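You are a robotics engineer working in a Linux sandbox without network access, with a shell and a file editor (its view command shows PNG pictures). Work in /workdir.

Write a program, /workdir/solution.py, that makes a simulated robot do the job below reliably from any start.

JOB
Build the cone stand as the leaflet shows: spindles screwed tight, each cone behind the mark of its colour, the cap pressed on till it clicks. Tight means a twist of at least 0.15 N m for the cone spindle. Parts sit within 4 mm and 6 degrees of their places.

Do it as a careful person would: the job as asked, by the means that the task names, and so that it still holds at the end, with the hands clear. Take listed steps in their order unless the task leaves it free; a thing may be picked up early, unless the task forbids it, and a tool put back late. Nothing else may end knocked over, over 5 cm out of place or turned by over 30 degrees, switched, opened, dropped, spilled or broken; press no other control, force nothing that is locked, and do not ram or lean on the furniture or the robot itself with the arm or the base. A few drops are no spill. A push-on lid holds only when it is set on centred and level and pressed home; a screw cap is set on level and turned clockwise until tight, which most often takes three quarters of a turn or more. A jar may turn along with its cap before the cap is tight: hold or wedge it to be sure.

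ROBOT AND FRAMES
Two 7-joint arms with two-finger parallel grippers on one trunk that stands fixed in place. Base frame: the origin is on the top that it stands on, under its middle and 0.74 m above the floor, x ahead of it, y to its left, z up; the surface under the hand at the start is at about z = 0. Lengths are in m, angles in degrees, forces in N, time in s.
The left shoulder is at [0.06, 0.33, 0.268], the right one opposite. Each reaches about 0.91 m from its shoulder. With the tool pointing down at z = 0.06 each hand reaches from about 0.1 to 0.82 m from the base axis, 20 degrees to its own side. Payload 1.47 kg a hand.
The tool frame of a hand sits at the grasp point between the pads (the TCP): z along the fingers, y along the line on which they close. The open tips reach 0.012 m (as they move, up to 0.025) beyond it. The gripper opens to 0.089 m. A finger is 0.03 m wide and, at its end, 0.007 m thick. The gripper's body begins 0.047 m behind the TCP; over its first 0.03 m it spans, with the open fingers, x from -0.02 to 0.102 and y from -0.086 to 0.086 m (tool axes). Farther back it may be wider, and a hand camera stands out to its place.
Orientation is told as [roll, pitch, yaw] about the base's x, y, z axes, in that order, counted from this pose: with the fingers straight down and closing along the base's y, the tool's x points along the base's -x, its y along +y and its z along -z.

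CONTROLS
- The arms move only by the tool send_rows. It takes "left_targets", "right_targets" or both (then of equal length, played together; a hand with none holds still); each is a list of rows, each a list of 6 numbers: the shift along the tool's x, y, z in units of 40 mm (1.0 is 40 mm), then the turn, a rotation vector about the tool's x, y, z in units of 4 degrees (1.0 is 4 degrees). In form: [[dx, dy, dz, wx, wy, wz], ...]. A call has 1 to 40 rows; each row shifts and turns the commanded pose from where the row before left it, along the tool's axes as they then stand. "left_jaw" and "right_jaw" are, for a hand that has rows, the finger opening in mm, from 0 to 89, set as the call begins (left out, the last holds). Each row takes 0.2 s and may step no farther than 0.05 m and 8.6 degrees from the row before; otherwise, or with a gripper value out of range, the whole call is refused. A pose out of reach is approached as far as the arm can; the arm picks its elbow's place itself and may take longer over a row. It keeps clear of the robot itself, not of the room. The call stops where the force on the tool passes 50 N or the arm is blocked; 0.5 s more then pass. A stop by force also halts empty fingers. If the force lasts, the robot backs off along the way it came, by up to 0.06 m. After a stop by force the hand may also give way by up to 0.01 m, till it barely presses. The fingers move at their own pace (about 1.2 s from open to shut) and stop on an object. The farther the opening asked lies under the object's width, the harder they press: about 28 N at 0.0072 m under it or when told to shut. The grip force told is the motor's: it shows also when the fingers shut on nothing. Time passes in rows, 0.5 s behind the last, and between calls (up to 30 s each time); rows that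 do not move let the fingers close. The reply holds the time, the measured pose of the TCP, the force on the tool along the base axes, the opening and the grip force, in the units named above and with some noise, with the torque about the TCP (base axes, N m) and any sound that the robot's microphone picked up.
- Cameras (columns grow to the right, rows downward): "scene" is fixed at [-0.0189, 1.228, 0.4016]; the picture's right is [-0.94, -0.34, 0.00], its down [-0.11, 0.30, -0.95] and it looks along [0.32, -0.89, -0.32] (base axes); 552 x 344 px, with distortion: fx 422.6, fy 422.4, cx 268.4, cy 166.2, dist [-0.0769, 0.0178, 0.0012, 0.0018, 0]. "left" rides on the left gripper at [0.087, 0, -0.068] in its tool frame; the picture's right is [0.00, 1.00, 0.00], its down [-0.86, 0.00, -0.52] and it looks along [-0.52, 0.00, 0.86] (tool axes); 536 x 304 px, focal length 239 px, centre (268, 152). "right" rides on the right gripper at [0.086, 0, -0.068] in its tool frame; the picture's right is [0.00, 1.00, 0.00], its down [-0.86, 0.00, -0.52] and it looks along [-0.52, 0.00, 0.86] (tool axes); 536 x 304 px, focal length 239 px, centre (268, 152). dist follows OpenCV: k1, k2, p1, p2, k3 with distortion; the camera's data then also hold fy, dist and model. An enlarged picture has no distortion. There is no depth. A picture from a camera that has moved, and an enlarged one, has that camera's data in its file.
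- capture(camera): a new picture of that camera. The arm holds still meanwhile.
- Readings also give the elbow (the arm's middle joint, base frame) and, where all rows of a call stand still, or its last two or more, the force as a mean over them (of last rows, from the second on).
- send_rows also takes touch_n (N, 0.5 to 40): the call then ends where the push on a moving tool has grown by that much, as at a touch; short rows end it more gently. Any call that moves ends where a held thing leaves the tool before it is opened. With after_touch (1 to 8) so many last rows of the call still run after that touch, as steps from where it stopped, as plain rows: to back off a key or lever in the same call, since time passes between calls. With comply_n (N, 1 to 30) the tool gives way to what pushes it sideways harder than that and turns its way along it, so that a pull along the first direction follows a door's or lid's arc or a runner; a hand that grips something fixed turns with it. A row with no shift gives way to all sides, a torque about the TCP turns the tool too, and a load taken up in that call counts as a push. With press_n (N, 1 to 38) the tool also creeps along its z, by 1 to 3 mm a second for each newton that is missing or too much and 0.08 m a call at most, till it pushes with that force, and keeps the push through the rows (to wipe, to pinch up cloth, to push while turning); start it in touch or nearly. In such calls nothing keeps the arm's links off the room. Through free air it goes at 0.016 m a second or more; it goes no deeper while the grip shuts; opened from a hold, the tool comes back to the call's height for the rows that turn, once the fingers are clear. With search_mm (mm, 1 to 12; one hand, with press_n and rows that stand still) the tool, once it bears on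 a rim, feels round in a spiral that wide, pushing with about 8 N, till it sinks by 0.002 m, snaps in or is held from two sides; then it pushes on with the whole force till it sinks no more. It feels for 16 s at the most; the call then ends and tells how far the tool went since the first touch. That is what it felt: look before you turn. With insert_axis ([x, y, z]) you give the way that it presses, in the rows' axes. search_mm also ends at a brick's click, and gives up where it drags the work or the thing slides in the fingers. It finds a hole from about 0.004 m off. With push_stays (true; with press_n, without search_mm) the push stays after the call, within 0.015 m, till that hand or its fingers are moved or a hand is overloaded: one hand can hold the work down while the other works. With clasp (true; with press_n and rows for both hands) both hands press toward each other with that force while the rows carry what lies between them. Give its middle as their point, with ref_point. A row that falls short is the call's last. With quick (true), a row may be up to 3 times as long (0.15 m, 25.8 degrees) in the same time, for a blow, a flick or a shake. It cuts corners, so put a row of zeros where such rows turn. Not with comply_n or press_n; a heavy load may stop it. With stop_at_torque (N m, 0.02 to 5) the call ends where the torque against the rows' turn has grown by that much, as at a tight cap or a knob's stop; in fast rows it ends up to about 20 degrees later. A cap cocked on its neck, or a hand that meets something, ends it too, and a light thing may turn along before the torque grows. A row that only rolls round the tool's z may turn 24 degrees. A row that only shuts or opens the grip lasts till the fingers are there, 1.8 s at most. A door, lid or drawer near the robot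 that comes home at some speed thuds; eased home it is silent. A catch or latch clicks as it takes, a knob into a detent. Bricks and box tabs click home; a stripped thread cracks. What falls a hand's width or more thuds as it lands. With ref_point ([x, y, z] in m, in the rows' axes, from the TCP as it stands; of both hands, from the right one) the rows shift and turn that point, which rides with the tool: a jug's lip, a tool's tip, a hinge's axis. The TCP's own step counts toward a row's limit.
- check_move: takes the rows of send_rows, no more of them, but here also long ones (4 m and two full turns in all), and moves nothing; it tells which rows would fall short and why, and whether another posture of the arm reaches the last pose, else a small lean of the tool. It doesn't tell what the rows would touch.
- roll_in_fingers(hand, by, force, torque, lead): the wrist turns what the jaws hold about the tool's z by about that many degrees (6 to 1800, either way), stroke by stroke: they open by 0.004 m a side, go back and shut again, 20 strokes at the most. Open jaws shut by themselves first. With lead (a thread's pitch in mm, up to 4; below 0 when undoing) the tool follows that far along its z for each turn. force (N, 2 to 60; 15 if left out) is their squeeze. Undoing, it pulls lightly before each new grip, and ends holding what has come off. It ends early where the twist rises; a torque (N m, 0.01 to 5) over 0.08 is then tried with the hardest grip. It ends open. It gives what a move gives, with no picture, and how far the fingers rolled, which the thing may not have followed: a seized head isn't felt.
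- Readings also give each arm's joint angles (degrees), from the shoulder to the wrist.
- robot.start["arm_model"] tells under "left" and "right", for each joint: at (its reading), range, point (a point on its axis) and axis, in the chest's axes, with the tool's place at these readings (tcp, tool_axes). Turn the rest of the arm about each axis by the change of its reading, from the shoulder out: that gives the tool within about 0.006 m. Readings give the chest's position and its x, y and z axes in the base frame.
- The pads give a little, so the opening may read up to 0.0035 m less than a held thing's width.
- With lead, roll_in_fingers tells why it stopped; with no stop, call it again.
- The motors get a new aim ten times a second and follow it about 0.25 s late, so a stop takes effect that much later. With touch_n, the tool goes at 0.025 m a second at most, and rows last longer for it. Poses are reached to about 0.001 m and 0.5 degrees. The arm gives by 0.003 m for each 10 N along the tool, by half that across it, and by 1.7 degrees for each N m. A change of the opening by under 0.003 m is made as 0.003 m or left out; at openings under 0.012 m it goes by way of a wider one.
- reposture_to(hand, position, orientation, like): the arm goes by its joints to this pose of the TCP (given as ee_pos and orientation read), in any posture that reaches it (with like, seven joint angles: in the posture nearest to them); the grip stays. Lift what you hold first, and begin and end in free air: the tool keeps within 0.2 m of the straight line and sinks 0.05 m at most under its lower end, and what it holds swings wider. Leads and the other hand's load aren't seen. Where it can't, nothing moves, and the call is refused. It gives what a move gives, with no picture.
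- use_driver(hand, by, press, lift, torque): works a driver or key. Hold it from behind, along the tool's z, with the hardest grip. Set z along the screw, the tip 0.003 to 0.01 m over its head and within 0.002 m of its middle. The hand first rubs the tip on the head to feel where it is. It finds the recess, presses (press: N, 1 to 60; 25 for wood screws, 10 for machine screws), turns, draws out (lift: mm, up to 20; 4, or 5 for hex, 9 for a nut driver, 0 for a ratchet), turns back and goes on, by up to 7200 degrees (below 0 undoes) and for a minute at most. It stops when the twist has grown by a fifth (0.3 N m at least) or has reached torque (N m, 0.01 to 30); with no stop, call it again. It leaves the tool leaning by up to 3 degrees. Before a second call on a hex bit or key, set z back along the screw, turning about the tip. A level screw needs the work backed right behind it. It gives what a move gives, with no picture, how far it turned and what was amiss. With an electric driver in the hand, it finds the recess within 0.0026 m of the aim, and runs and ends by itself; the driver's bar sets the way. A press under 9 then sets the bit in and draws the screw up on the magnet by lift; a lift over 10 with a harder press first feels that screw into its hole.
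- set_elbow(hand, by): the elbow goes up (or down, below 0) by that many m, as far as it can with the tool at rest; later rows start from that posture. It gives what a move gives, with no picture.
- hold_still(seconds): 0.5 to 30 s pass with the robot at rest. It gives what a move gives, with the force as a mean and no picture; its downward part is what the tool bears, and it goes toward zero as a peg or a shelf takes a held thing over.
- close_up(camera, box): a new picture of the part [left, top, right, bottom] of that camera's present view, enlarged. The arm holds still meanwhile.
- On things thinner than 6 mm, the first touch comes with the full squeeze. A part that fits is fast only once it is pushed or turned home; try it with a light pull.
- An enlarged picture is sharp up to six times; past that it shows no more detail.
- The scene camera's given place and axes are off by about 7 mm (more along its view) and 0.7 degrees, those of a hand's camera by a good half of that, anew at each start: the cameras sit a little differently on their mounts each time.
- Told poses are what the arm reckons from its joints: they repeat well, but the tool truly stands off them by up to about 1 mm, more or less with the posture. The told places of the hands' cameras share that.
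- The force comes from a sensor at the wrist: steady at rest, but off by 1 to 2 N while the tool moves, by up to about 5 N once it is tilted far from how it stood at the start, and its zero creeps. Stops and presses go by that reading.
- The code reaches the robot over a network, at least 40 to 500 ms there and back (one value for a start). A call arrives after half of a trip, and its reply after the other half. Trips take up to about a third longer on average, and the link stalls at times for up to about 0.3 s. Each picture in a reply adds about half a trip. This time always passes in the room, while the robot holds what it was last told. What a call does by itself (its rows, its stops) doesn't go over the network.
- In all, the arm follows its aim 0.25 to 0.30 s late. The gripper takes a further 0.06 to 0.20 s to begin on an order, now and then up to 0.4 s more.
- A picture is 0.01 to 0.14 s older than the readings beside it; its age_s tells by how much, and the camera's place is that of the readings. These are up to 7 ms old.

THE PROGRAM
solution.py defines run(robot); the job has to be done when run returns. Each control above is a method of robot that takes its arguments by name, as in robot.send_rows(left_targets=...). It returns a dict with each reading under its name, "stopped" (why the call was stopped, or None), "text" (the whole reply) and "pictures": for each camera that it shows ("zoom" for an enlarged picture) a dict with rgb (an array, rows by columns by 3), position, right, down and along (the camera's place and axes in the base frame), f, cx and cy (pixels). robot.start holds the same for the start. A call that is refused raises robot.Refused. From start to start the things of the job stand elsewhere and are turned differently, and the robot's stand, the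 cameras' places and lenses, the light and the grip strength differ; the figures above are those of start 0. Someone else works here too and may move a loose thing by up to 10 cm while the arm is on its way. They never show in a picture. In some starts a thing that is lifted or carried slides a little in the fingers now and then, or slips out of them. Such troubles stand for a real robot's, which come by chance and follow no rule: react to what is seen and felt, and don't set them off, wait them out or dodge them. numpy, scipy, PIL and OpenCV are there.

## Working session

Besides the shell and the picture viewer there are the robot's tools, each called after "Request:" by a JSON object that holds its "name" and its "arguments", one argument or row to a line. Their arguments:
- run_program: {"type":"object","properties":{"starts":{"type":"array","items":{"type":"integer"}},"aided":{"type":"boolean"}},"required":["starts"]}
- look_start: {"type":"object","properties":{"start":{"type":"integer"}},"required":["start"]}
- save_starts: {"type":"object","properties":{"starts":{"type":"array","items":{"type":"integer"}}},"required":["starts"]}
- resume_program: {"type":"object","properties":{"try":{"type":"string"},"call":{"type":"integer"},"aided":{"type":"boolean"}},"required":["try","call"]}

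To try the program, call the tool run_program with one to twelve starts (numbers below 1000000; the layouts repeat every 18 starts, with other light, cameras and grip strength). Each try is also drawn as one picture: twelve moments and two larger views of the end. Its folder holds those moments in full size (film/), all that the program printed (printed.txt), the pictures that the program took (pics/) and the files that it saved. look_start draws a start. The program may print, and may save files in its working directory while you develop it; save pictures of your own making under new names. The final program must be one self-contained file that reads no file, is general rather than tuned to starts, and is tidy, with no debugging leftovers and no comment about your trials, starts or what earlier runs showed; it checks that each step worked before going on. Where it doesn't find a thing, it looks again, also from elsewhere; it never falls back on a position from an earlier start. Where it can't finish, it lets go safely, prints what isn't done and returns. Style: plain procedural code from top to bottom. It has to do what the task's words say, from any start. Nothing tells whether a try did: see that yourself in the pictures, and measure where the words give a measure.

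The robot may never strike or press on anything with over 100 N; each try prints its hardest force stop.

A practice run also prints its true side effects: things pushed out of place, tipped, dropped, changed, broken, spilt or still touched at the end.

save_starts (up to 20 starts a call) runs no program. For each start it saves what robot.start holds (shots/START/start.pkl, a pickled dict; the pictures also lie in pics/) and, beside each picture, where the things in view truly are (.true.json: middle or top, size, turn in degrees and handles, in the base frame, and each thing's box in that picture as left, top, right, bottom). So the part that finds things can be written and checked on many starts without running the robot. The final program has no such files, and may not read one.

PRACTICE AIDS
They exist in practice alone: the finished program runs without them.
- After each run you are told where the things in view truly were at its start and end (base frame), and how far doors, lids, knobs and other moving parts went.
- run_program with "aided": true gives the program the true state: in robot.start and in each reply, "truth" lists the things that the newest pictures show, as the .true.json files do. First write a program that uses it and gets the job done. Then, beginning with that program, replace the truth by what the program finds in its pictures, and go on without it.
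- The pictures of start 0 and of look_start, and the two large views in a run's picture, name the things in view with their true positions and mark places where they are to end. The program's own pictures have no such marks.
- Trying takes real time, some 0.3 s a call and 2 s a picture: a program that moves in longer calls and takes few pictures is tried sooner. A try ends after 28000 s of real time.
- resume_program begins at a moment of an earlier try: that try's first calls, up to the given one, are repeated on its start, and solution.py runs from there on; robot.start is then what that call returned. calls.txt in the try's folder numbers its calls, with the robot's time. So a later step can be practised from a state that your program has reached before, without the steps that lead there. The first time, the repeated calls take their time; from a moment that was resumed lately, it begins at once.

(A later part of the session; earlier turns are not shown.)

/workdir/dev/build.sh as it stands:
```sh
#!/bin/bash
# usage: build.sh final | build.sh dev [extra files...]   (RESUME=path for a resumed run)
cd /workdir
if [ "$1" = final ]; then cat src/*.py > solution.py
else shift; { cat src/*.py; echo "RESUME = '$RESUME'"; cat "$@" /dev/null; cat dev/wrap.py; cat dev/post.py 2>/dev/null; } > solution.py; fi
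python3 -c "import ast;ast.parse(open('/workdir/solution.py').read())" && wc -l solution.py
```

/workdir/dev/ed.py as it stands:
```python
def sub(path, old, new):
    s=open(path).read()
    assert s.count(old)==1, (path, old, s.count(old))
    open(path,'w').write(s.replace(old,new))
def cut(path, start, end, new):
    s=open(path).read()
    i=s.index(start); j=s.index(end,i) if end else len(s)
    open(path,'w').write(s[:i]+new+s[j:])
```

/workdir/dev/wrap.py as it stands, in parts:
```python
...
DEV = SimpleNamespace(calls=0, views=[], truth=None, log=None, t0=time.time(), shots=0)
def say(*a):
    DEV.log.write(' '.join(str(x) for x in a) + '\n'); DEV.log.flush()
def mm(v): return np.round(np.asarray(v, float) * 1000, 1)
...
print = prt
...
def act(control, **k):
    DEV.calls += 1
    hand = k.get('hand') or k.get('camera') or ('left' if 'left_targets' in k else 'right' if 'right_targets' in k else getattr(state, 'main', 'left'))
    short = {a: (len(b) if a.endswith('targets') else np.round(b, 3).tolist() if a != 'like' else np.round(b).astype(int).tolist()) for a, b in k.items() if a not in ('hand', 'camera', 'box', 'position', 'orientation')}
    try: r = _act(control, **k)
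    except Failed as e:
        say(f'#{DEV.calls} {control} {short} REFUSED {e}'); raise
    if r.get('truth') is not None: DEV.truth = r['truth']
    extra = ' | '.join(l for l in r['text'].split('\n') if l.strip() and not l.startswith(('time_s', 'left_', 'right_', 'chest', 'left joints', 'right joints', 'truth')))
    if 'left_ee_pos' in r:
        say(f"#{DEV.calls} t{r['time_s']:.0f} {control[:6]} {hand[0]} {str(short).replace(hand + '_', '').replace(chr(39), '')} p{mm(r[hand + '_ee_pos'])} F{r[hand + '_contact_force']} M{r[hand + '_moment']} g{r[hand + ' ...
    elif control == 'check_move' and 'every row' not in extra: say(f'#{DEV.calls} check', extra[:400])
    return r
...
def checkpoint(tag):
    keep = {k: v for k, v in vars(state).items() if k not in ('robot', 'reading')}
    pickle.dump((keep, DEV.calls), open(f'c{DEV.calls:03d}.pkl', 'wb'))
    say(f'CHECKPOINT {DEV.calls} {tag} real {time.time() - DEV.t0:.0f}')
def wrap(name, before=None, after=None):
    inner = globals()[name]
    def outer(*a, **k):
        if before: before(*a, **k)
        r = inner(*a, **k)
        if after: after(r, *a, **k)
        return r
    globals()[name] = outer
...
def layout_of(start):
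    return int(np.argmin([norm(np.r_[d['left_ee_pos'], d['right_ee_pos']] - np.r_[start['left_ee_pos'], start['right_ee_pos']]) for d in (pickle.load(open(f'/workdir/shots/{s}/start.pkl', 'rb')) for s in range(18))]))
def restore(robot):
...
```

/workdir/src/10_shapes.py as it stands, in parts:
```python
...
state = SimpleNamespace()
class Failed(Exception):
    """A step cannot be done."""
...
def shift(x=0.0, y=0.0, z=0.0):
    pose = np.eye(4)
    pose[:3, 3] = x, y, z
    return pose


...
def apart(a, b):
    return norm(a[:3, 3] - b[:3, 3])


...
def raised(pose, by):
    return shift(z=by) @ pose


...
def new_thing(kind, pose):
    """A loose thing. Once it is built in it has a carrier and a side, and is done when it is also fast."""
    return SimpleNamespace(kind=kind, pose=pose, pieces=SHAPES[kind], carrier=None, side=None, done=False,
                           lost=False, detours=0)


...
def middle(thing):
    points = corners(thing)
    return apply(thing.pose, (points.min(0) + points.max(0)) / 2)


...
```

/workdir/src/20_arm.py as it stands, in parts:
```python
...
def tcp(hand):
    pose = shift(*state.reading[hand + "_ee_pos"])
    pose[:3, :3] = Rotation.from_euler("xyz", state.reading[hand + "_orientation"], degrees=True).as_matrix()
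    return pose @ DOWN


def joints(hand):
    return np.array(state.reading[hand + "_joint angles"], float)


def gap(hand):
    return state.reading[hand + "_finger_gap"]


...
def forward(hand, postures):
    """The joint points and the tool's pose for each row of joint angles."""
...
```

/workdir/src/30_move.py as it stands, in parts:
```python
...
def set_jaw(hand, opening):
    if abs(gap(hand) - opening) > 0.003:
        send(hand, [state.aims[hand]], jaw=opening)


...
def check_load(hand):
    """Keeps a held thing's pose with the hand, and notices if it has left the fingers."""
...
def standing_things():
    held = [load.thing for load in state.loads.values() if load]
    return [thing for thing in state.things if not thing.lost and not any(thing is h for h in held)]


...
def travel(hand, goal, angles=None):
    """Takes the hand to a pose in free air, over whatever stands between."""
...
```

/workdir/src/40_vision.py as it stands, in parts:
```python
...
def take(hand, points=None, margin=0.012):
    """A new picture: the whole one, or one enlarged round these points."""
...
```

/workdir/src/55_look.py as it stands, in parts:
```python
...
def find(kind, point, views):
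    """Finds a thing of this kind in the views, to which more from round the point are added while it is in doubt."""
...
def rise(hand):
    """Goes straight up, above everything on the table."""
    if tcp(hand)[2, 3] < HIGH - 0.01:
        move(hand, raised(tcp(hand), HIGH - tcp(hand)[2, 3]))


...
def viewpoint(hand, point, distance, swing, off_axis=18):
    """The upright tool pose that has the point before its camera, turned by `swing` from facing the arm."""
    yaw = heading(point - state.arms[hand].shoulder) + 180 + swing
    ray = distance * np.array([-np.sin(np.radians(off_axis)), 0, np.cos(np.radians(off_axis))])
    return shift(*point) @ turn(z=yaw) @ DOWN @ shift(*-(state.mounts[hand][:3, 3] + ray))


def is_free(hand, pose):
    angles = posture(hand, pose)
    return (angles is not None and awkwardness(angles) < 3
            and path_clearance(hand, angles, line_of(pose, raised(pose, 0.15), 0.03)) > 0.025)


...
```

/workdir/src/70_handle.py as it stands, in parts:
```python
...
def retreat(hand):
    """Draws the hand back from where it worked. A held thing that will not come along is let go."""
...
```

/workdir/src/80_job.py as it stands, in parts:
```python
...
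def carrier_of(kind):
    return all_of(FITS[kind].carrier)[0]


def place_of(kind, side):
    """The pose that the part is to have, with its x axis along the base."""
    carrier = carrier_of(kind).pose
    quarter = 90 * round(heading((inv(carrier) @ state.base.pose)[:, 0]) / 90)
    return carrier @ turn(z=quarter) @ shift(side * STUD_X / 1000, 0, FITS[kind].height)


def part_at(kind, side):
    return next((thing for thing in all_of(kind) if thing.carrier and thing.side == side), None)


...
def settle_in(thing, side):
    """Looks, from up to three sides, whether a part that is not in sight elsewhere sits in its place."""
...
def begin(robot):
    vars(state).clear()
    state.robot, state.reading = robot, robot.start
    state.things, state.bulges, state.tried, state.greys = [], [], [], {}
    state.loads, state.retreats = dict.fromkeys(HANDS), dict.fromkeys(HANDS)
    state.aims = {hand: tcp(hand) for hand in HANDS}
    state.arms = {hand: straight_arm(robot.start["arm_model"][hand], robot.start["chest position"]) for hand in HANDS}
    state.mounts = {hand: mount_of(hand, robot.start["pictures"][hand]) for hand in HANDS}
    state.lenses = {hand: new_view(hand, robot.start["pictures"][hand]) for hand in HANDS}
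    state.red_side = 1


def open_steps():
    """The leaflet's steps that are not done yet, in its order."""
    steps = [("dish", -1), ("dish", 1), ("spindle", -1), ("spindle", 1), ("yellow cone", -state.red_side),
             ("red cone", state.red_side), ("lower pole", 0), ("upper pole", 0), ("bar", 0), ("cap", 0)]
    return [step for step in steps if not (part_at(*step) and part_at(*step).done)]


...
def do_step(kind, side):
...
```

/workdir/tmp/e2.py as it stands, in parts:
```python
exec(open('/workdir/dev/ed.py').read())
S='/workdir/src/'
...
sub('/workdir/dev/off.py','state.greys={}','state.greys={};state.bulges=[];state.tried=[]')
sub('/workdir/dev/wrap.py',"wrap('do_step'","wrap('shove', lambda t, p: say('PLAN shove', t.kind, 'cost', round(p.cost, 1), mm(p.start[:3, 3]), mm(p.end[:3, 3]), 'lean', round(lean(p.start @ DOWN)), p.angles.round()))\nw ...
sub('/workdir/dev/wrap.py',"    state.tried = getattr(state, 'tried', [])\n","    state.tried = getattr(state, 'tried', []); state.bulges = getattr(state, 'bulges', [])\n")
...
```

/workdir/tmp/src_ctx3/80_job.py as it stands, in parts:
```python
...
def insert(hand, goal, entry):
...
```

View /workdir/tmp/a.png

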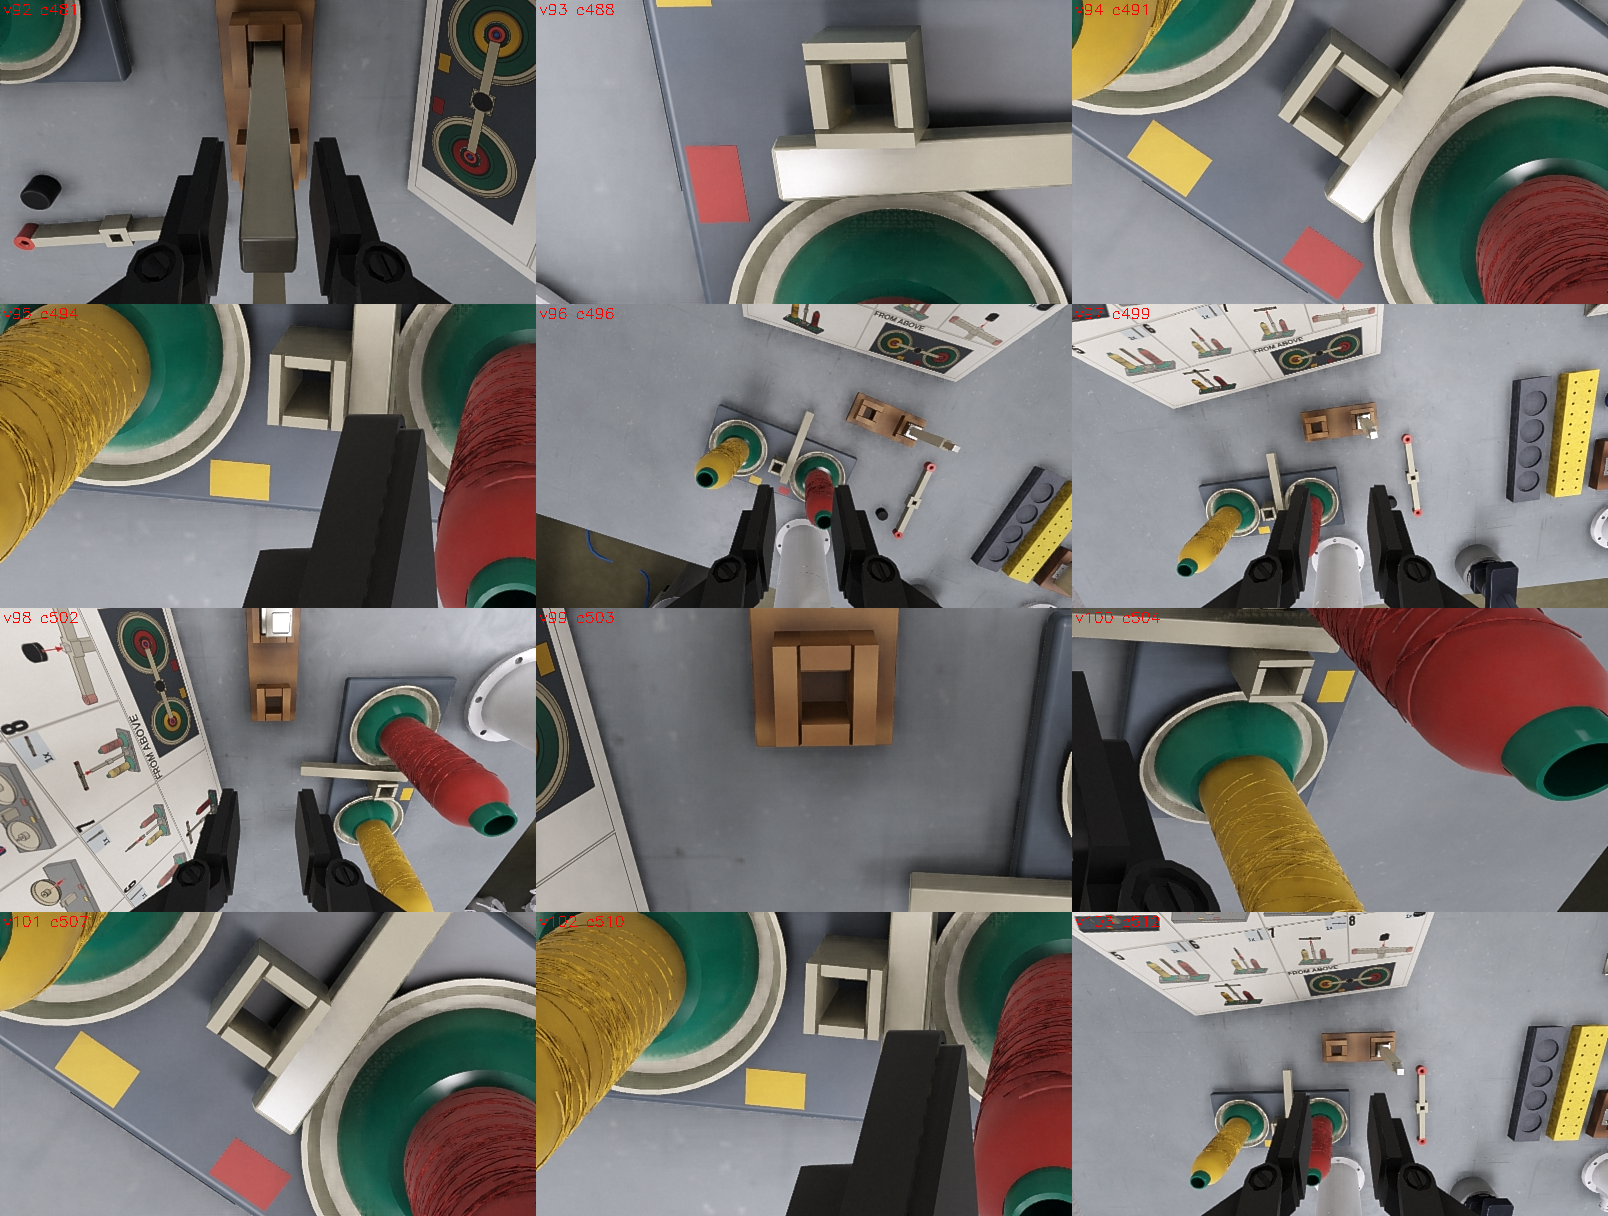

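```bash
cd /workdir; cat > dev/drop.py <<'EOF'
# ---- dev only: lets a carried thing go on purpose, to practise the recovery
DROP = SimpleNamespace(left=None, rng=None, count=0, happened=None, rate={}, most=99)
def drop_seed():
    DROP.rng = np.random.default_rng(int(np.asarray(state.robot.start['pictures']['scene']['rgb']).sum()) if 'scene' in state.robot.start.get('pictures', {}) else 1)
def do_drop(hand, toward):
    load = state.loads[hand]; DROP.left = None; DROP.count += 1; DROP.happened = load.thing
    say('NOTE drop', load.thing.kind, 'at', mm(middle(load.thing)))
    a = state.aims[hand]; d = toward[:3, 3] - a[:3, 3]; d = d / max(norm(d), 1e-6) * min(norm(d), 0.05)
    state.loads[hand] = None
    _send(hand, [shift(*d * k / 2) @ a for k in (1, 2)], jaw=gap(hand) + 0.012)
    _send(hand, [state.aims[hand]] * 3)
    _send(hand, [state.aims[hand]], jaw=0)
    if gap(hand) > 0.006: _send(hand, [state.aims[hand]], jaw=load.opening); _send(hand, [raised(state.aims[hand], .04)]); _send(hand, [state.aims[hand]], jaw=0)
    state.loads[hand] = load
    check_load(hand)
_send = send
def send(hand, goals, jaw=None, **options):
    if state.loads[hand] and DROP.left is not None:
        way = np.cumsum([apart(a, b) for a, b in zip([state.aims[hand]] + goals, goals)])
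        if way[-1] > DROP.left:
            k = int(np.searchsorted(way, DROP.left))
            if k: _send(hand, goals[:k], jaw, **options)
            do_drop(hand, goals[-1] if 'touch_n' not in options else state.aims[hand])
        DROP.left -= way[-1]
    return _send(hand, goals, jaw, **options)
_reposture = reposture
def reposture(hand, pose, angles):
    if state.loads[hand] and DROP.left is not None:
        d = apart(tcp(hand), pose)
        if d > DROP.left:
            q = joints(hand) + (angles - joints(hand)) * DROP.left / d
            _reposture(hand, forward(hand, q)[1][0], q)
            do_drop(hand, pose)
        DROP.left -= d
    return _reposture(hand, pose, angles)
_pick0 = pick
def pick(thing, pickup):
    if DROP.rng is None: drop_seed()
    reach = 0.1 + norm((middle(thing) - middle(state.base))[:2]) + {'dish': .25, 'spindle': .25, 'red cone': .3, 'yellow cone': .3, 'lower pole': .1, 'upper pole': .2, 'bar': .35, 'cap': .35}[thing.kind]
    DROP.left = DROP.rng.uniform(0.03, reach) if DROP.count < DROP.most and DROP.rng.random() < DROP.rate.get(thing.kind, 0) else None
    _pick0(thing, pickup)
EOF
cat > dev/e_drop.py <<'EOF'
def true_of(thing, near):
    name = {'dish': 'cone dish', 'spindle': 'cone spindle', 'red cone': 'thread cone', 'yellow cone': 'thread cone', 'bar': 'thread guide bar', 'cap': 'pole cap'}.get(thing.kind, thing.kind)
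    mine = [t for t in (DEV.truth or []) if t['name'] == name]
    others = [middle(t) for t in standing_things() if t is not thing and t.kind.split()[-1] == thing.kind.split()[-1] and not t.kind.endswith('pole')]
    mine = [t for t in mine if all(norm(np.array(t['centre']) - o) > 0.015 for o in others)]
    return min(mine, key=lambda t: norm((np.array(t['centre']) - near)[:2]), default=None)
def collect(thing):
    hand = state.main; point = np.r_[middle(thing)[:2], 0.02]; rec = dict(kind=thing.kind, held=thing.pose, index=next(i for i, t in enumerate(state.things) if t is thing), whole=[], zoom=[], fine=[], near=[], truth=None)
    retreat(hand); rise(hand); set_jaw(hand, 0.089)
    for swing in (0, -70, -135, 70, 135):
        pose = viewpoint(hand, point, 0.46, swing, 18)
        if not is_free(hand, pose): continue
        try: travel(hand, pose)
        except Failed as e: say('NOTE', e); continue
        rec['whole'].append(take(hand).n)
        t = true_of(thing, point); rec['truth'] = t or rec['truth']
        rec['zoom'].append(take(hand, point[None], 0.15).n)
        if rec['truth'] and len(rec['fine']) < 3: rec['fine'].append(take(hand, np.array([rec['truth']['centre']]), max(rec['truth']['size']) / 2 + 0.015).n)
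    if rec['truth'] and thing.kind in ('cap', 'bar') and rec['truth']['centre'][2] > -0.01:
        for swing in (0, -70, 70, -135, 135):
            pose = viewpoint(hand, np.array(rec['truth']['centre']), 0.24, swing, 35)
            if len(rec['near']) < 2 and is_free(hand, pose):
                try: travel(hand, pose); rec['near'].append(take(hand, np.array([rec['truth']['centre']]), 0.025).n)
                except Failed as e: say('NOTE', e)
    rec['greys'] = state.greys; rec['area'] = state.area; rec['bulges'] = state.bulges
    pickle.dump(rec, open(f'd{DROP.count:02d}.pkl', 'wb')); checkpoint('collected')
    say('NOTE drop result', DROP.count, thing.kind, rec['truth'] and {k: rec['truth'][k] for k in ('centre', 'yaw', 'tilt', 'foot_top_z')})
    return rec
def tighten(spindle): spindle.done = True
def build():
    drop_seed(); kinds = ['dish', 'spindle', 'yellow cone', 'red cone', 'lower pole', 'upper pole', 'bar', 'cap']
    first = [0, 1, 2, 4][layout_of(state.robot.start) % 4]
    for kind, side in open_steps():
        budget = 0 if kinds.index(kind) < first else (1 if first == 0 and kind != 'dish' else 2 if kind in ('dish', 'spindle', 'bar', 'cap') or first == 4 else 1)
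        for attempt in range(4):
            DROP.rate = {kind: 1 if budget else 0}; DROP.happened = None
            if state.reading['time_s'] > 1250: return
            if not budget and kinds.index(kind) >= max(first, 4): break
            try:
                do_step(kind, side); break
            except Failed as e:
                say('PRINT', e)
                thing = DROP.happened
                if thing is None: continue
                budget -= 1
                try:
                    rec = collect(thing)
                    if not part_at(kind, side) and norm((middle(thing) - place_of(kind, side)[:3, 3])[:2]) < .02 and settle_in(thing, side): thing.done = True; break
                    t = find(kind, middle(thing), [])
                    if not rec['truth'] or norm(middle(t) - rec['truth']['centre']) > 0.008: raise Failed('found wrongly')
                    thing.pose, thing.lost = t.pose, False; say('NOTE found', kind)
                except Failed as e:
                    say('PRINT', e); state.things = [t for t in state.things if t is not thing]
                    if kind in ('lower pole', 'upper pole'): ghost = new_thing(kind, place_of(kind, 0)); ghost.lost = True; ghost.carrier = carrier_of(kind); state.things.append(ghost)
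                    break
        if kind in ('lower pole', 'upper pole') and not part_at(kind, 0):
            ghost = new_thing(kind, place_of(kind, 0)); ghost.lost = True; ghost.carrier = carrier_of(kind); state.things.insert(1, ghost)
EOF
python3 - <<'EOF'
exec(open('/workdir/dev/ed.py').read())
sub('/workdir/dev/wrap.py',"np.r_[start['left_ee_pos'], start['right_ee_pos']]) for d","np.r_[start['left_ee_pos'], start['right_ee_pos']]) for d")
import pickle,numpy as np
for s in (0,1,2): d=pickle.load(open(f'/workdir/shots/{s}/start.pkl','rb'));print(d['left_ee_pos'],d['right_ee_pos'],list(d['pictures']))
EOF
grep -m3 -h "^#[12] " runs/021_start54/log.txt runs/021_start56/log.txt | cut -c1-150; ls shots
```

```text
[0.4367, 0.469, 0.2805] [0.4564, 0.0761, 0.269] ['scene', 'right', 'left']
[0.1865, 0.7104, 0.3239] [0.4885, 0.0402, 0.2684] ['scene', 'right', 'left']
[0.1862, 0.7104, 0.3251] [0.4611, 0.0408, 0.2622] ['scene', 'right', 'left']
#1 t2 send_r l {targets: 4} p[421.6 458.4 399.9] F[0.3, 0.1, 0.4] M[-0.01, 0.06, 0.0] g88.8 q[-53 -19 26 106  8 92 152]  
#2 t3 send_r r {targets: 3} p[462.4  17.6 400.3] F[0.0, -0.7, -0.1] M[0.11, 0.0, 0.0] g88.8 q[ 33  14  10  71  -2  95 -138]  
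#1 t1 send_r l {targets: 3} p[383.1 513.5 399.8] F[-0.2, -0.1, -0.2] M[0.02, -0.03, 0.0] g88.7 q[-52 -20 18 108  6 91 144]  
#2 t2 send_r r {targets: 2} p[389.5  35.8 399.2] F[0.1, 0.3, -0.4] M[-0.05, 0.0, 0.0] g88.7 q[ 44  5  5  83  0  92 -132]  
0
1
10
11
12
13
14
15
16
17
2
3
4
5
6
7
8
9
```

```bash
cd /workdir; sed -i 's/first = \[0, 1, 2, 4\]\[layout_of(state.robot.start) % 4\]/first = int(DROP.rng.choice([0, 0, 1, 2, 2, 4, 4])); say("NOTE first", first)/' dev/e_drop.py; cat dev/build.sh >/dev/null; dev/build.sh dev dev/drop.py dev/e_drop.py; python3 -m pyflakes solution.py 2>/dev/null | head
```

```text
2120 solution.py
```

Request:
{"name": "run_program", "arguments": {
  "starts": [72,73,74,75,76,77,78,80,82,83,86,89],
  "aided": true
}}

```text
start 72: the program ran to its end; ended at 968 s after 761 calls; force stops 0; side effects: none; picture: runs/022_start72/film.png
truly, at the start (base frame, m): cone dish middle [0.206, 0.694, 0.007], turned -67.0 degrees; thread cone middle [0.378, 0.373, 0.084], turned 3.0 degrees; cone dish middle [0.384, 0.706, 0.007], turned 2.0 degrees; thread cone middle [0.402, 0.495, 0.084], turned 12.0 degrees; lower pole middle [0.385, 0.275, 0.087], turned -90.0 degrees; upper pole middle [0.385, 0.185, 0.094], turned -90.0 degrees; thread guide bar middle [0.231, 0.037, 0.008], turned -13.0 degrees; cone spindle middle [0.326, 0.293, 0.048], turned 1.0 degrees; cone spindle middle [0.274, 0.195, 0.048], turned -2.0 degrees; pole cap middle [0.16, 0.202, 0.009], turned 53.0 degrees; cone stand base middle [0.225, 0.4, 0.026], turned -90.0 degrees; base foam middle [0.29, -0.145, 0.012], turned 0.0 degrees; leaflet middle [0.62, 0.361, 0.133], turned -89.0 degrees; latex layer middle [0.29, -0.233, 0.012], turned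 0.0 degrees
truly, at the end (base frame, m): cone dish middle [0.225, 0.314, 0.025], turned -155.0 degrees; thread cone middle [0.224, 0.485, 0.105], turned -47.0 degrees; cone dish middle [0.225, 0.486, 0.025], turned 3.0 degrees; thread cone middle [0.229, 0.31, 0.105], turned -31.0 degrees; lower pole middle [0.385, 0.274, 0.087], turned -92.0 degrees; upper pole middle [0.381, 0.106, 0.027], turned 90.0 degrees; thread guide bar middle [0.296, 0.363, 0.03], turned 8.0 degrees; cone spindle middle [0.251, 0.377, 0.033], turned 117.0 degrees; pole cap middle [0.19, 0.202, 0.009], turned -18.0 degrees
Not done: the spindle on the second stud.
Not done: the lower pole.
Not done: the upper pole.
Not done: the bar.
Not done: the cap.

start 73: the program ran to its end; ended at 660 s after 484 calls; force stops 0; side effects: ts guide was dropped, not set down; ts pole high was dropped, not set down; picture: runs/022_start73/film.png
truly, at the start (base frame, m): cone dish middle [0.12, 0.804, 0.007], turned -10.0 degrees; thread cone middle [0.363, 0.428, 0.084], turned 1.0 degrees; cone dish middle [0.325, 0.795, 0.007], turned 176.0 degrees; thread cone middle [0.388, 0.586, 0.084], turned 14.0 degrees; lower pole middle [0.385, 0.325, 0.087], turned -90.0 degrees; upper pole middle [0.385, 0.235, 0.094], turned -90.0 degrees; thread guide bar middle [0.376, 0.093, 0.008], turned 3.0 degrees; cone spindle middle [0.27, 0.245, 0.048], turned 20.0 degrees; cone spindle middle [0.33, 0.259, 0.01], turned -102.0 degrees; leaflet middle [0.591, 0.408, 0.133], turned -93.0 degrees; base foam middle [0.29, -0.095, 0.012], turned 0.0 degrees; latex layer middle [0.29, -0.183, 0.012], turned 0.0 degrees; pocket spring middle [0.355, -0.274, 0.05], turned 70.0 degrees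; cone stand base middle [0.225, 0.45, 0.026], turned -90.0 degrees
truly, at the end (base frame, m): cone dish middle [0.225, 0.364, 0.025], turned -52.0 degrees; thread cone middle [0.225, 0.535, 0.105], turned 26.0 degrees; cone dish middle [0.224, 0.535, 0.025], turned 172.0 degrees; thread cone middle [0.223, 0.363, 0.105], turned -2.0 degrees; lower pole middle [0.304, 0.283, 0.026], turned -49.0 degrees; upper pole middle [0.308, 0.281, 0.01], turned 75.0 degrees; thread guide bar middle [0.302, 0.451, 0.024], turned 27.0 degrees; pole cap middle [0.107, 0.264, 0.009], turned -12.0 degrees
Not done: the lower pole.
Not done: the upper pole.
Not done: the bar.
Not done: the cap.

start 74: the program ran to its end; ended at 809 s after 628 calls; force stops 0; side effects: ts guide was dropped, not set down; ts cone was dropped, not set down; ts pole high was dropped, not set down; picture: runs/022_start74/film.png
truly, at the start (base frame, m): cone dish middle [0.201, 0.721, 0.007], turned -110.0 degrees; thread cone middle [0.403, 0.454, 0.084], turned 22.0 degrees; cone dish middle [0.395, 0.803, 0.007], turned -17.0 degrees; thread cone middle [0.367, 0.621, 0.084], turned 83.0 degrees; lower pole middle [0.385, 0.325, 0.087], turned -90.0 degrees; upper pole middle [0.385, 0.235, 0.094], turned -90.0 degrees; thread guide bar middle [0.297, 0.119, 0.008], turned 5.0 degrees; cone spindle middle [0.235, 0.254, 0.048], turned 2.0 degrees; cone spindle middle [0.281, 0.253, 0.048], turned -7.0 degrees; leaflet middle [0.601, 0.446, 0.133], turned -85.0 degrees; base foam middle [0.29, -0.095, 0.012], turned 0.0 degrees; cone stand base middle [0.225, 0.45, 0.026], turned -90.0 degrees; latex layer middle [0.29, -0.183, 0.012], turned 0.0 degrees
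truly, at the end (base frame, m): cone dish middle [0.224, 0.364, 0.025], turned -172.0 degrees; thread cone middle [0.225, 0.535, 0.105], turned 46.0 degrees; cone dish middle [0.224, 0.536, 0.025], turned -18.0 degrees; thread cone middle [0.227, 0.366, 0.105], turned -82.0 degrees; lower pole middle [0.316, 0.455, 0.022], turned -41.0 degrees; upper pole middle [0.379, 0.397, 0.01], turned -60.0 degrees; thread guide bar middle [0.367, 0.371, 0.024], turned 44.0 degrees; pole cap middle [0.481, 0.342, 0.009], turned 74.0 degrees
Not done: the lower pole.
Not done: the upper pole.
Not done: the bar.
Not done: the cap.

start 75: the program ran to its end; ended at 904 s after 670 calls; force stops 0; side effects: ts cone was dropped, not set down; ts cone was dropped, not set down; ts guide was dropped, not set down; picture: runs/022_start75/film.png
truly, at the start (base frame, m): cone dish middle [0.015, 0.574, 0.007], turned -55.0 degrees; thread cone middle [0.369, 0.407, 0.084], turned -77.0 degrees; cone dish middle [0.283, 0.777, 0.007], turned 18.0 degrees; thread cone middle [0.381, 0.547, 0.084], turned 26.0 degrees; lower pole middle [0.385, 0.325, 0.087], turned -90.0 degrees; upper pole middle [0.385, 0.235, 0.094], turned -90.0 degrees; thread guide bar middle [0.244, 0.079, 0.008], turned 134.0 degrees; cone spindle middle [0.199, 0.198, 0.048], turned 3.0 degrees; cone spindle middle [0.314, 0.221, 0.01], turned -95.0 degrees; pole cap middle [0.235, 0.247, 0.009], turned 19.0 degrees; leaflet middle [0.599, 0.476, 0.133], turned -81.0 degrees; base foam middle [0.29, -0.095, 0.012], turned 0.0 degrees; cone stand base middle [0.225, 0.45, 0.026], turned -90.0 degrees; latex layer middle [0.29, -0.183, 0.012], turned 0.0 degrees; pocket spring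 middle [0.355, -0.274, 0.05], turned 70.0 degrees; pocket spring middle [0.355, -0.358, 0.05], turned 0.0 degrees
truly, at the end (base frame, m): cone dish middle [0.225, 0.364, 0.025], turned -107.0 degrees; thread cone middle [0.227, 0.536, 0.105], turned -107.0 degrees; cone dish middle [0.225, 0.536, 0.025], turned 9.0 degrees; thread cone middle [0.223, 0.365, 0.105], turned -173.0 degrees; lower pole middle [0.25, 0.478, 0.033], turned -71.0 degrees; upper pole middle [0.385, 0.235, 0.094], turned -90.0 degrees; thread guide bar middle [0.337, 0.212, 0.008], turned 136.0 degrees; pole cap middle [0.302, 0.273, 0.012], turned -36.0 degrees
Not done: the lower pole.
Not done: the upper pole.
Not done: the bar.
Not done: the cap.

start 76: the program ran to its end; ended at 930 s after 594 calls; force stops 0; side effects: none; picture: runs/022_start76/film.png
truly, at the start (base frame, m): cone dish middle [0.216, 0.791, 0.007], turned 8.0 degrees; thread cone middle [0.385, 0.415, 0.084], turned 38.0 degrees; cone dish middle [0.384, 0.72, 0.007], turned 150.0 degrees; thread cone middle [0.402, 0.562, 0.084], turned -81.0 degrees; lower pole middle [0.385, 0.325, 0.087], turned -90.0 degrees; upper pole middle [0.385, 0.235, 0.094], turned -90.0 degrees; thread guide bar middle [0.305, 0.039, 0.008], turned -37.0 degrees; cone spindle middle [0.254, 0.219, 0.048], turned 9.0 degrees; cone spindle middle [0.323, 0.267, 0.048], turned -4.0 degrees; leaflet middle [0.587, 0.448, 0.133], turned -93.0 degrees; cone stand base middle [0.225, 0.45, 0.026], turned -90.0 degrees; base foam middle [0.29, -0.095, 0.012], turned 0.0 degrees; latex layer middle [0.29, -0.183, 0.012], turned 0.0 degrees; pocket spring middle [0.355, -0.274, 0.05], turned 70.0 degrees
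truly, at the end (base frame, m): cone dish middle [0.223, 0.364, 0.025], turned -14.0 degrees; thread cone middle [0.223, 0.535, 0.105], turned 28.0 degrees; cone dish middle [0.222, 0.535, 0.025], turned 147.0 degrees; thread cone middle [0.224, 0.362, 0.105], turned -92.0 degrees; lower pole middle [0.224, 0.45, 0.093], turned 0.0 degrees; upper pole middle [0.343, 0.28, 0.01], turned 93.0 degrees; thread guide bar middle [0.268, 0.43, 0.026], turned 1.0 degrees; pole cap middle [0.271, 0.348, 0.036], turned 146.0 degrees
Not done: the upper pole.
Not done: the bar.
Not done: the cap.

start 77: the program ran to its end; ended at 896 s after 545 calls; force stops 0; side effects: none; picture: runs/022_start77/film.png
truly, at the start (base frame, m): thread cone middle [0.359, 0.376, 0.084], turned 3.0 degrees; cone dish middle [0.384, 0.732, 0.007], turned -24.0 degrees; thread cone middle [0.377, 0.525, 0.084], turned 21.0 degrees; lower pole middle [0.385, 0.275, 0.087], turned -90.0 degrees; upper pole middle [0.385, 0.185, 0.094], turned -90.0 degrees; thread guide bar middle [0.239, 0.03, 0.008], turned -126.0 degrees; cone spindle middle [0.267, 0.187, 0.048], turned 29.0 degrees; cone spindle middle [0.337, 0.203, 0.01], turned -80.0 degrees; pole cap middle [0.069, 0.237, 0.009], turned 9.0 degrees; leaflet middle [0.599, 0.371, 0.133], turned -99.0 degrees; cone stand base middle [0.225, 0.4, 0.026], turned -90.0 degrees; base foam middle [0.29, -0.145, 0.012], turned 0.0 degrees; latex layer middle [0.29, -0.233, 0.012], turned 0.0 degrees
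truly, at the end (base frame, m): cone dish middle [0.224, 0.314, 0.025], turned -7.0 degrees; thread cone middle [0.225, 0.485, 0.105], turned 48.0 degrees; cone dish middle [0.225, 0.485, 0.025], turned -19.0 degrees; thread cone middle [0.224, 0.312, 0.105], turned -11.0 degrees; lower pole middle [0.224, 0.4, 0.093], turned -91.0 degrees; upper pole middle [0.264, 0.372, 0.031], turned 88.0 degrees; thread guide bar middle [0.305, 0.448, 0.029], turned 69.0 degrees; pole cap middle [0.219, 0.356, 0.043], turned 123.0 degrees
Not done: the upper pole.
Not done: the bar.
Not done: the cap.

start 78: the program ran to its end; ended at 749 s after 632 calls; force stops 0; side effects: ts cone was dropped, not set down; ts guide was dropped, not set down; ts pole high was dropped, not set down; picture: runs/022_start78/film.png
truly, at the start (base frame, m): cone dish middle [0.11, 0.703, 0.007], turned 90.0 degrees; thread cone middle [0.4, 0.445, 0.084], turned -11.0 degrees; cone dish middle [0.347, 0.737, 0.007], turned 13.0 degrees; thread cone middle [0.417, 0.579, 0.084], turned 90.0 degrees; lower pole middle [0.385, 0.325, 0.087], turned -90.0 degrees; upper pole middle [0.385, 0.235, 0.094], turned -90.0 degrees; thread guide bar middle [0.21, 0.086, 0.008], turned -124.0 degrees; cone spindle middle [0.248, 0.243, 0.01], turned -87.0 degrees; cone spindle middle [0.322, 0.243, 0.048], turned 1.0 degrees; pole cap middle [0.19, 0.264, 0.009], turned 12.0 degrees; leaflet middle [0.607, 0.425, 0.133], turned -85.0 degrees; cone stand base middle [0.225, 0.45, 0.026], turned -90.0 degrees; base foam middle [0.29, -0.095, 0.012], turned 0.0 degrees; latex layer middle [0.29, -0.183, 0.012], turned 0.0 degrees; pocket spring middle [0.355, -0.274, 0.05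], turned 70.0 degrees
truly, at the end (base frame, m): cone dish middle [0.224, 0.365, 0.025], turned 8.0 degrees; thread cone middle [0.427, 0.432, 0.034], turned 84.0 degrees; cone dish middle [0.224, 0.535, 0.025], turned 13.0 degrees; thread cone middle [0.224, 0.362, 0.105], turned 81.0 degrees; lower pole middle [0.275, 0.407, 0.031], turned -101.0 degrees; upper pole middle [0.227, 0.414, 0.131], turned -119.0 degrees; thread guide bar middle [0.358, 0.364, 0.023], turned -180.0 degrees; cone spindle middle [0.225, 0.535, 0.087], turned 80.0 degrees; pole cap middle [0.528, 0.748, 0.012], turned -139.0 degrees
Not done: the yellow cone on the first stud.
Not done: the lower pole.
Not done: the upper pole.
Not done: the bar.
Not done: the cap.

start 80: the program ran to its end; ended at 810 s after 620 calls; force stops 0; side effects: ts pole high was dropped, not set down; ts cone was dropped, not set down; ts cone was dropped, not set down; ts guide was dropped, not set down; picture: runs/022_start80/film.png
truly, at the start (base frame, m): cone dish middle [0.155, 0.216, 0.007], turned -88.0 degrees; thread cone middle [0.407, -0.18, 0.084], turned -14.0 degrees; cone dish middle [0.399, 0.136, 0.007], turned -99.0 degrees; thread cone middle [0.407, -0.04, 0.084], turned -163.0 degrees; lower pole middle [0.385, -0.275, 0.087], turned -90.0 degrees; upper pole middle [0.385, -0.365, 0.094], turned -90.0 degrees; thread guide bar middle [0.186, -0.532, 0.008], turned 34.0 degrees; cone spindle middle [0.254, -0.362, 0.01], turned 149.0 degrees; cone spindle middle [0.205, -0.414, 0.048], turned 22.0 degrees; pole cap middle [0.109, -0.258, 0.009], turned 29.0 degrees; leaflet middle [0.603, -0.12, 0.133], turned -95.0 degrees; base foam middle [0.29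, -0.695, 0.012], turned 0.0 degrees; latex layer middle [0.29, -0.783, 0.012], turned 0.0 degrees; cone stand base middle [0.225, -0.15, 0.026], turned -90.0 degrees; pocket spring middle [0.355, -0.874, 0.05], turned 70.0 degrees
truly, at the end (base frame, m): cone dish middle [0.155, 0.216, 0.007], turned -88.0 degrees; thread cone middle [0.228, -0.065, 0.105], turned 29.0 degrees; cone dish middle [0.225, -0.064, 0.025], turned -86.0 degrees; thread cone middle [0.426, -0.224, 0.034], turned -111.0 degrees; lower pole middle [0.35, -0.066, 0.022], turned 105.0 degrees; upper pole middle [0.259, -0.177, 0.026], turned 2.0 degrees; thread guide bar middle [0.314, -0.444, 0.008], turned 111.0 degrees; cone spindle middle [0.225, -0.235, 0.087], turned 155.0 degrees; pole cap middle [0.113, -0.233, 0.012], turned -37.0 degrees
Not done: the dish on the second stud.
Not done: the red cone on the second stud.
Not done: the lower pole.
Not done: the upper pole.
Not done: the bar.
Not done: the cap.

start 82: the program ran to its end; ended at 999 s after 704 calls; force stops 0; side effects: none; picture: runs/022_start82/film.png
truly, at the start (base frame, m): cone dish middle [0.09, 0.084, 0.007], turned -130.0 degrees; thread cone middle [0.393, -0.065, 0.084], turned 41.0 degrees; cone dish middle [0.219, 0.199, 0.007], turned 170.0 degrees; thread cone middle [0.301, 0.03, 0.084], turned 65.0 degrees; lower pole middle [0.467, -0.134, 0.087], turned -45.0 degrees; upper pole middle [0.53, -0.198, 0.094], turned -45.0 degrees; thread guide bar middle [0.596, -0.335, 0.008], turned 55.0 degrees; cone spindle middle [0.423, -0.273, 0.01], turned -102.0 degrees; cone spindle middle [0.495, -0.251, 0.01], turned -41.0 degrees; pole cap middle [0.288, -0.386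, 0.009], turned 27.0 degrees; leaflet middle [0.549, 0.066, 0.133], turned -48.0 degrees; cone stand base middle [0.265, -0.159, 0.026], turned -45.0 degrees; base foam middle [0.696, -0.499, 0.012], turned 45.0 degrees
truly, at the end (base frame, m): cone dish middle [0.379, -0.281, 0.025], turned 156.0 degrees; thread cone middle [0.205, -0.097, 0.105], turned 51.0 degrees; cone dish middle [0.205, -0.098, 0.025], turned 152.0 degrees; thread cone middle [0.324, -0.217, 0.108], turned 46.0 degrees; lower pole middle [0.265, -0.159, 0.093], turned -135.0 degrees; upper pole middle [0.265, -0.159, 0.222], turned -45.0 degrees; thread guide bar middle [0.575, -0.389, 0.012], turned 5.0 degrees; pole cap middle [0.251, -0.336, 0.009], turned 128.0 degrees
Not done: the dish on the second stud.
Not done: the bar.
Not done: the cap.

start 83: the program ran to its end; ended at 835 s after 644 calls; force stops 0; side effects: ts pole high was dropped, not set down; ts guide was dropped, not set down; ts cone was dropped, not set down; picture: runs/022_start83/film.png
truly, at the start (base frame, m): cone dish middle [0.09, 0.726, 0.007], turned 168.0 degrees; thread cone middle [0.365, 0.38, 0.084], turned 83.0 degrees; cone dish middle [0.388, 0.767, 0.007], turned 84.0 degrees; thread cone middle [0.389, 0.56, 0.084], turned 46.0 degrees; lower pole middle [0.385, 0.275, 0.087], turned -90.0 degrees; upper pole middle [0.385, 0.185, 0.094], turned -90.0 degrees; thread guide bar middle [0.442, 0.149, 0.008], turned 84.0 degrees; cone spindle middle [0.235, 0.21, 0.048], turned 33.0 degrees; cone spindle middle [0.201, 0.116, 0.01], turned -161.0 degrees; pole cap middle [0.147, 0.213, 0.009], turned -22.0 degrees; leaflet middle [0.586, 0.389, 0.133], turned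 -91.0 degrees; cone stand base middle [0.225, 0.4, 0.026], turned -90.0 degrees; base foam middle [0.29, -0.145, 0.012], turned 0.0 degrees
truly, at the end (base frame, m): cone dish middle [0.224, 0.486, 0.025], turned 138.0 degrees; thread cone middle [0.223, 0.487, 0.105], turned 95.0 degrees; cone dish middle [0.224, 0.315, 0.025], turned 6.0 degrees; thread cone middle [0.227, 0.315, 0.105], turned 118.0 degrees; lower pole middle [0.385, 0.275, 0.087], turned -95.0 degrees; upper pole middle [0.357, 0.407, 0.019], turned -80.0 degrees; thread guide bar middle [0.423, 0.314, 0.014], turned -82.0 degrees; pole cap middle [0.127, 0.378, 0.009], turned -167.0 degrees
Not done: the yellow cone on the first stud.
Not done: the lower pole.
Not done: the upper pole.
Not done: the bar.
Not done: the cap.

start 86: the program ran to its end; ended at 1316 s after 748 calls; force stops 0; side effects: none; picture: runs/022_start86/film.png
truly, at the start (base frame, m): cone dish middle [0.207, 0.676, 0.007], turned -51.0 degrees; thread cone middle [0.412, 0.376, 0.084], turned 92.0 degrees; cone dish middle [0.415, 0.738, 0.007], turned -67.0 degrees; thread cone middle [0.414, 0.506, 0.084], turned 60.0 degrees; lower pole middle [0.385, 0.275, 0.087], turned -90.0 degrees; upper pole middle [0.385, 0.185, 0.094], turned -90.0 degrees; thread guide bar middle [0.22, 0.09, 0.008], turned 11.0 degrees; cone spindle middle [0.228, 0.207, 0.048], turned 29.0 degrees; cone spindle middle [0.297, 0.171, 0.048], turned -12.0 degrees; leaflet middle [0.618, 0.387, 0.133], turned -92.0 degrees; base foam middle [0.29, -0.145, 0.012], turned 0.0 degrees; cone stand base middle [0.225, 0.4, 0.026], turned -90.0 degrees; latex layer middle [0.29, -0.233, 0.012], turned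 0.0 degrees; pocket spring middle [0.355, -0.324, 0.05], turned 70.0 degrees
truly, at the end (base frame, m): cone dish middle [0.226, 0.315, 0.025], turned -158.0 degrees; thread cone middle [0.225, 0.486, 0.105], turned -152.0 degrees; cone dish middle [0.225, 0.486, 0.025], turned -62.0 degrees; thread cone middle [0.224, 0.317, 0.105], turned 38.0 degrees; lower pole middle [0.225, 0.4, 0.093], turned -90.0 degrees; upper pole middle [0.334, 0.27, 0.029], turned -41.0 degrees; thread guide bar middle [0.227, 0.4, 0.197], turned 91.0 degrees; pole cap middle [0.08, 0.227, 0.009], turned 36.0 degrees
Not done: the upper pole.
Not done: the bar.
Not done: the cap.

start 89: the program ran to its end; ended at 866 s after 535 calls; force stops 0; side effects: none; picture: runs/022_start89/film.png
truly, at the start (base frame, m): cone dish middle [0.1, 0.729, 0.007], turned 20.0 degrees; thread cone middle [0.364, 0.37, 0.084], turned 2.0 degrees; cone dish middle [0.38, 0.666, 0.007], turned 154.0 degrees; thread cone middle [0.403, 0.509, 0.084], turned 34.0 degrees; lower pole middle [0.385, 0.275, 0.087], turned -90.0 degrees; upper pole middle [0.385, 0.185, 0.094], turned -90.0 degrees; thread guide bar middle [0.042, 0.159, 0.008], turned -9.0 degrees; cone spindle middle [0.226, 0.203, 0.048], turned -10.0 degrees; cone spindle middle [0.309, 0.178, 0.01], turned -129.0 degrees; leaflet middle [0.61, 0.36, 0.133], turned -89.0 degrees; cone stand base middle [0.225, 0.4, 0.026], turned -90.0 degrees; base foam middle [0.29, -0.145, 0.012], turned 0.0 degrees; latex layer middle [0.29, -0.233, 0.012], turned 0.0 degrees
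truly, at the end (base frame, m): cone dish middle [0.225, 0.486, 0.025], turned -19.0 degrees; thread cone middle [0.226, 0.485, 0.105], turned -108.0 degrees; cone dish middle [0.225, 0.315, 0.025], turned 88.0 degrees; thread cone middle [0.224, 0.315, 0.105], turned 141.0 degrees; lower pole middle [0.225, 0.4, 0.093], turned -90.0 degrees; upper pole middle [0.225, 0.4, 0.222], turned -90.0 degrees; thread guide bar middle [0.039, 0.144, 0.008], turned -5.0 degrees; cone spindle middle [0.267, 0.4, 0.066], turned 44.0 degrees; pole cap middle [0.082, 0.23, 0.009], turned -29.0 degrees
Trouble: no clear way for the left hand.
Trouble: no clear way for the left hand.
Trouble: no clear way for the left hand.
Not done: the spindle on the first stud.
Not done: the red cone on the second stud.
Not done: the bar.
Not done: the cap.
```

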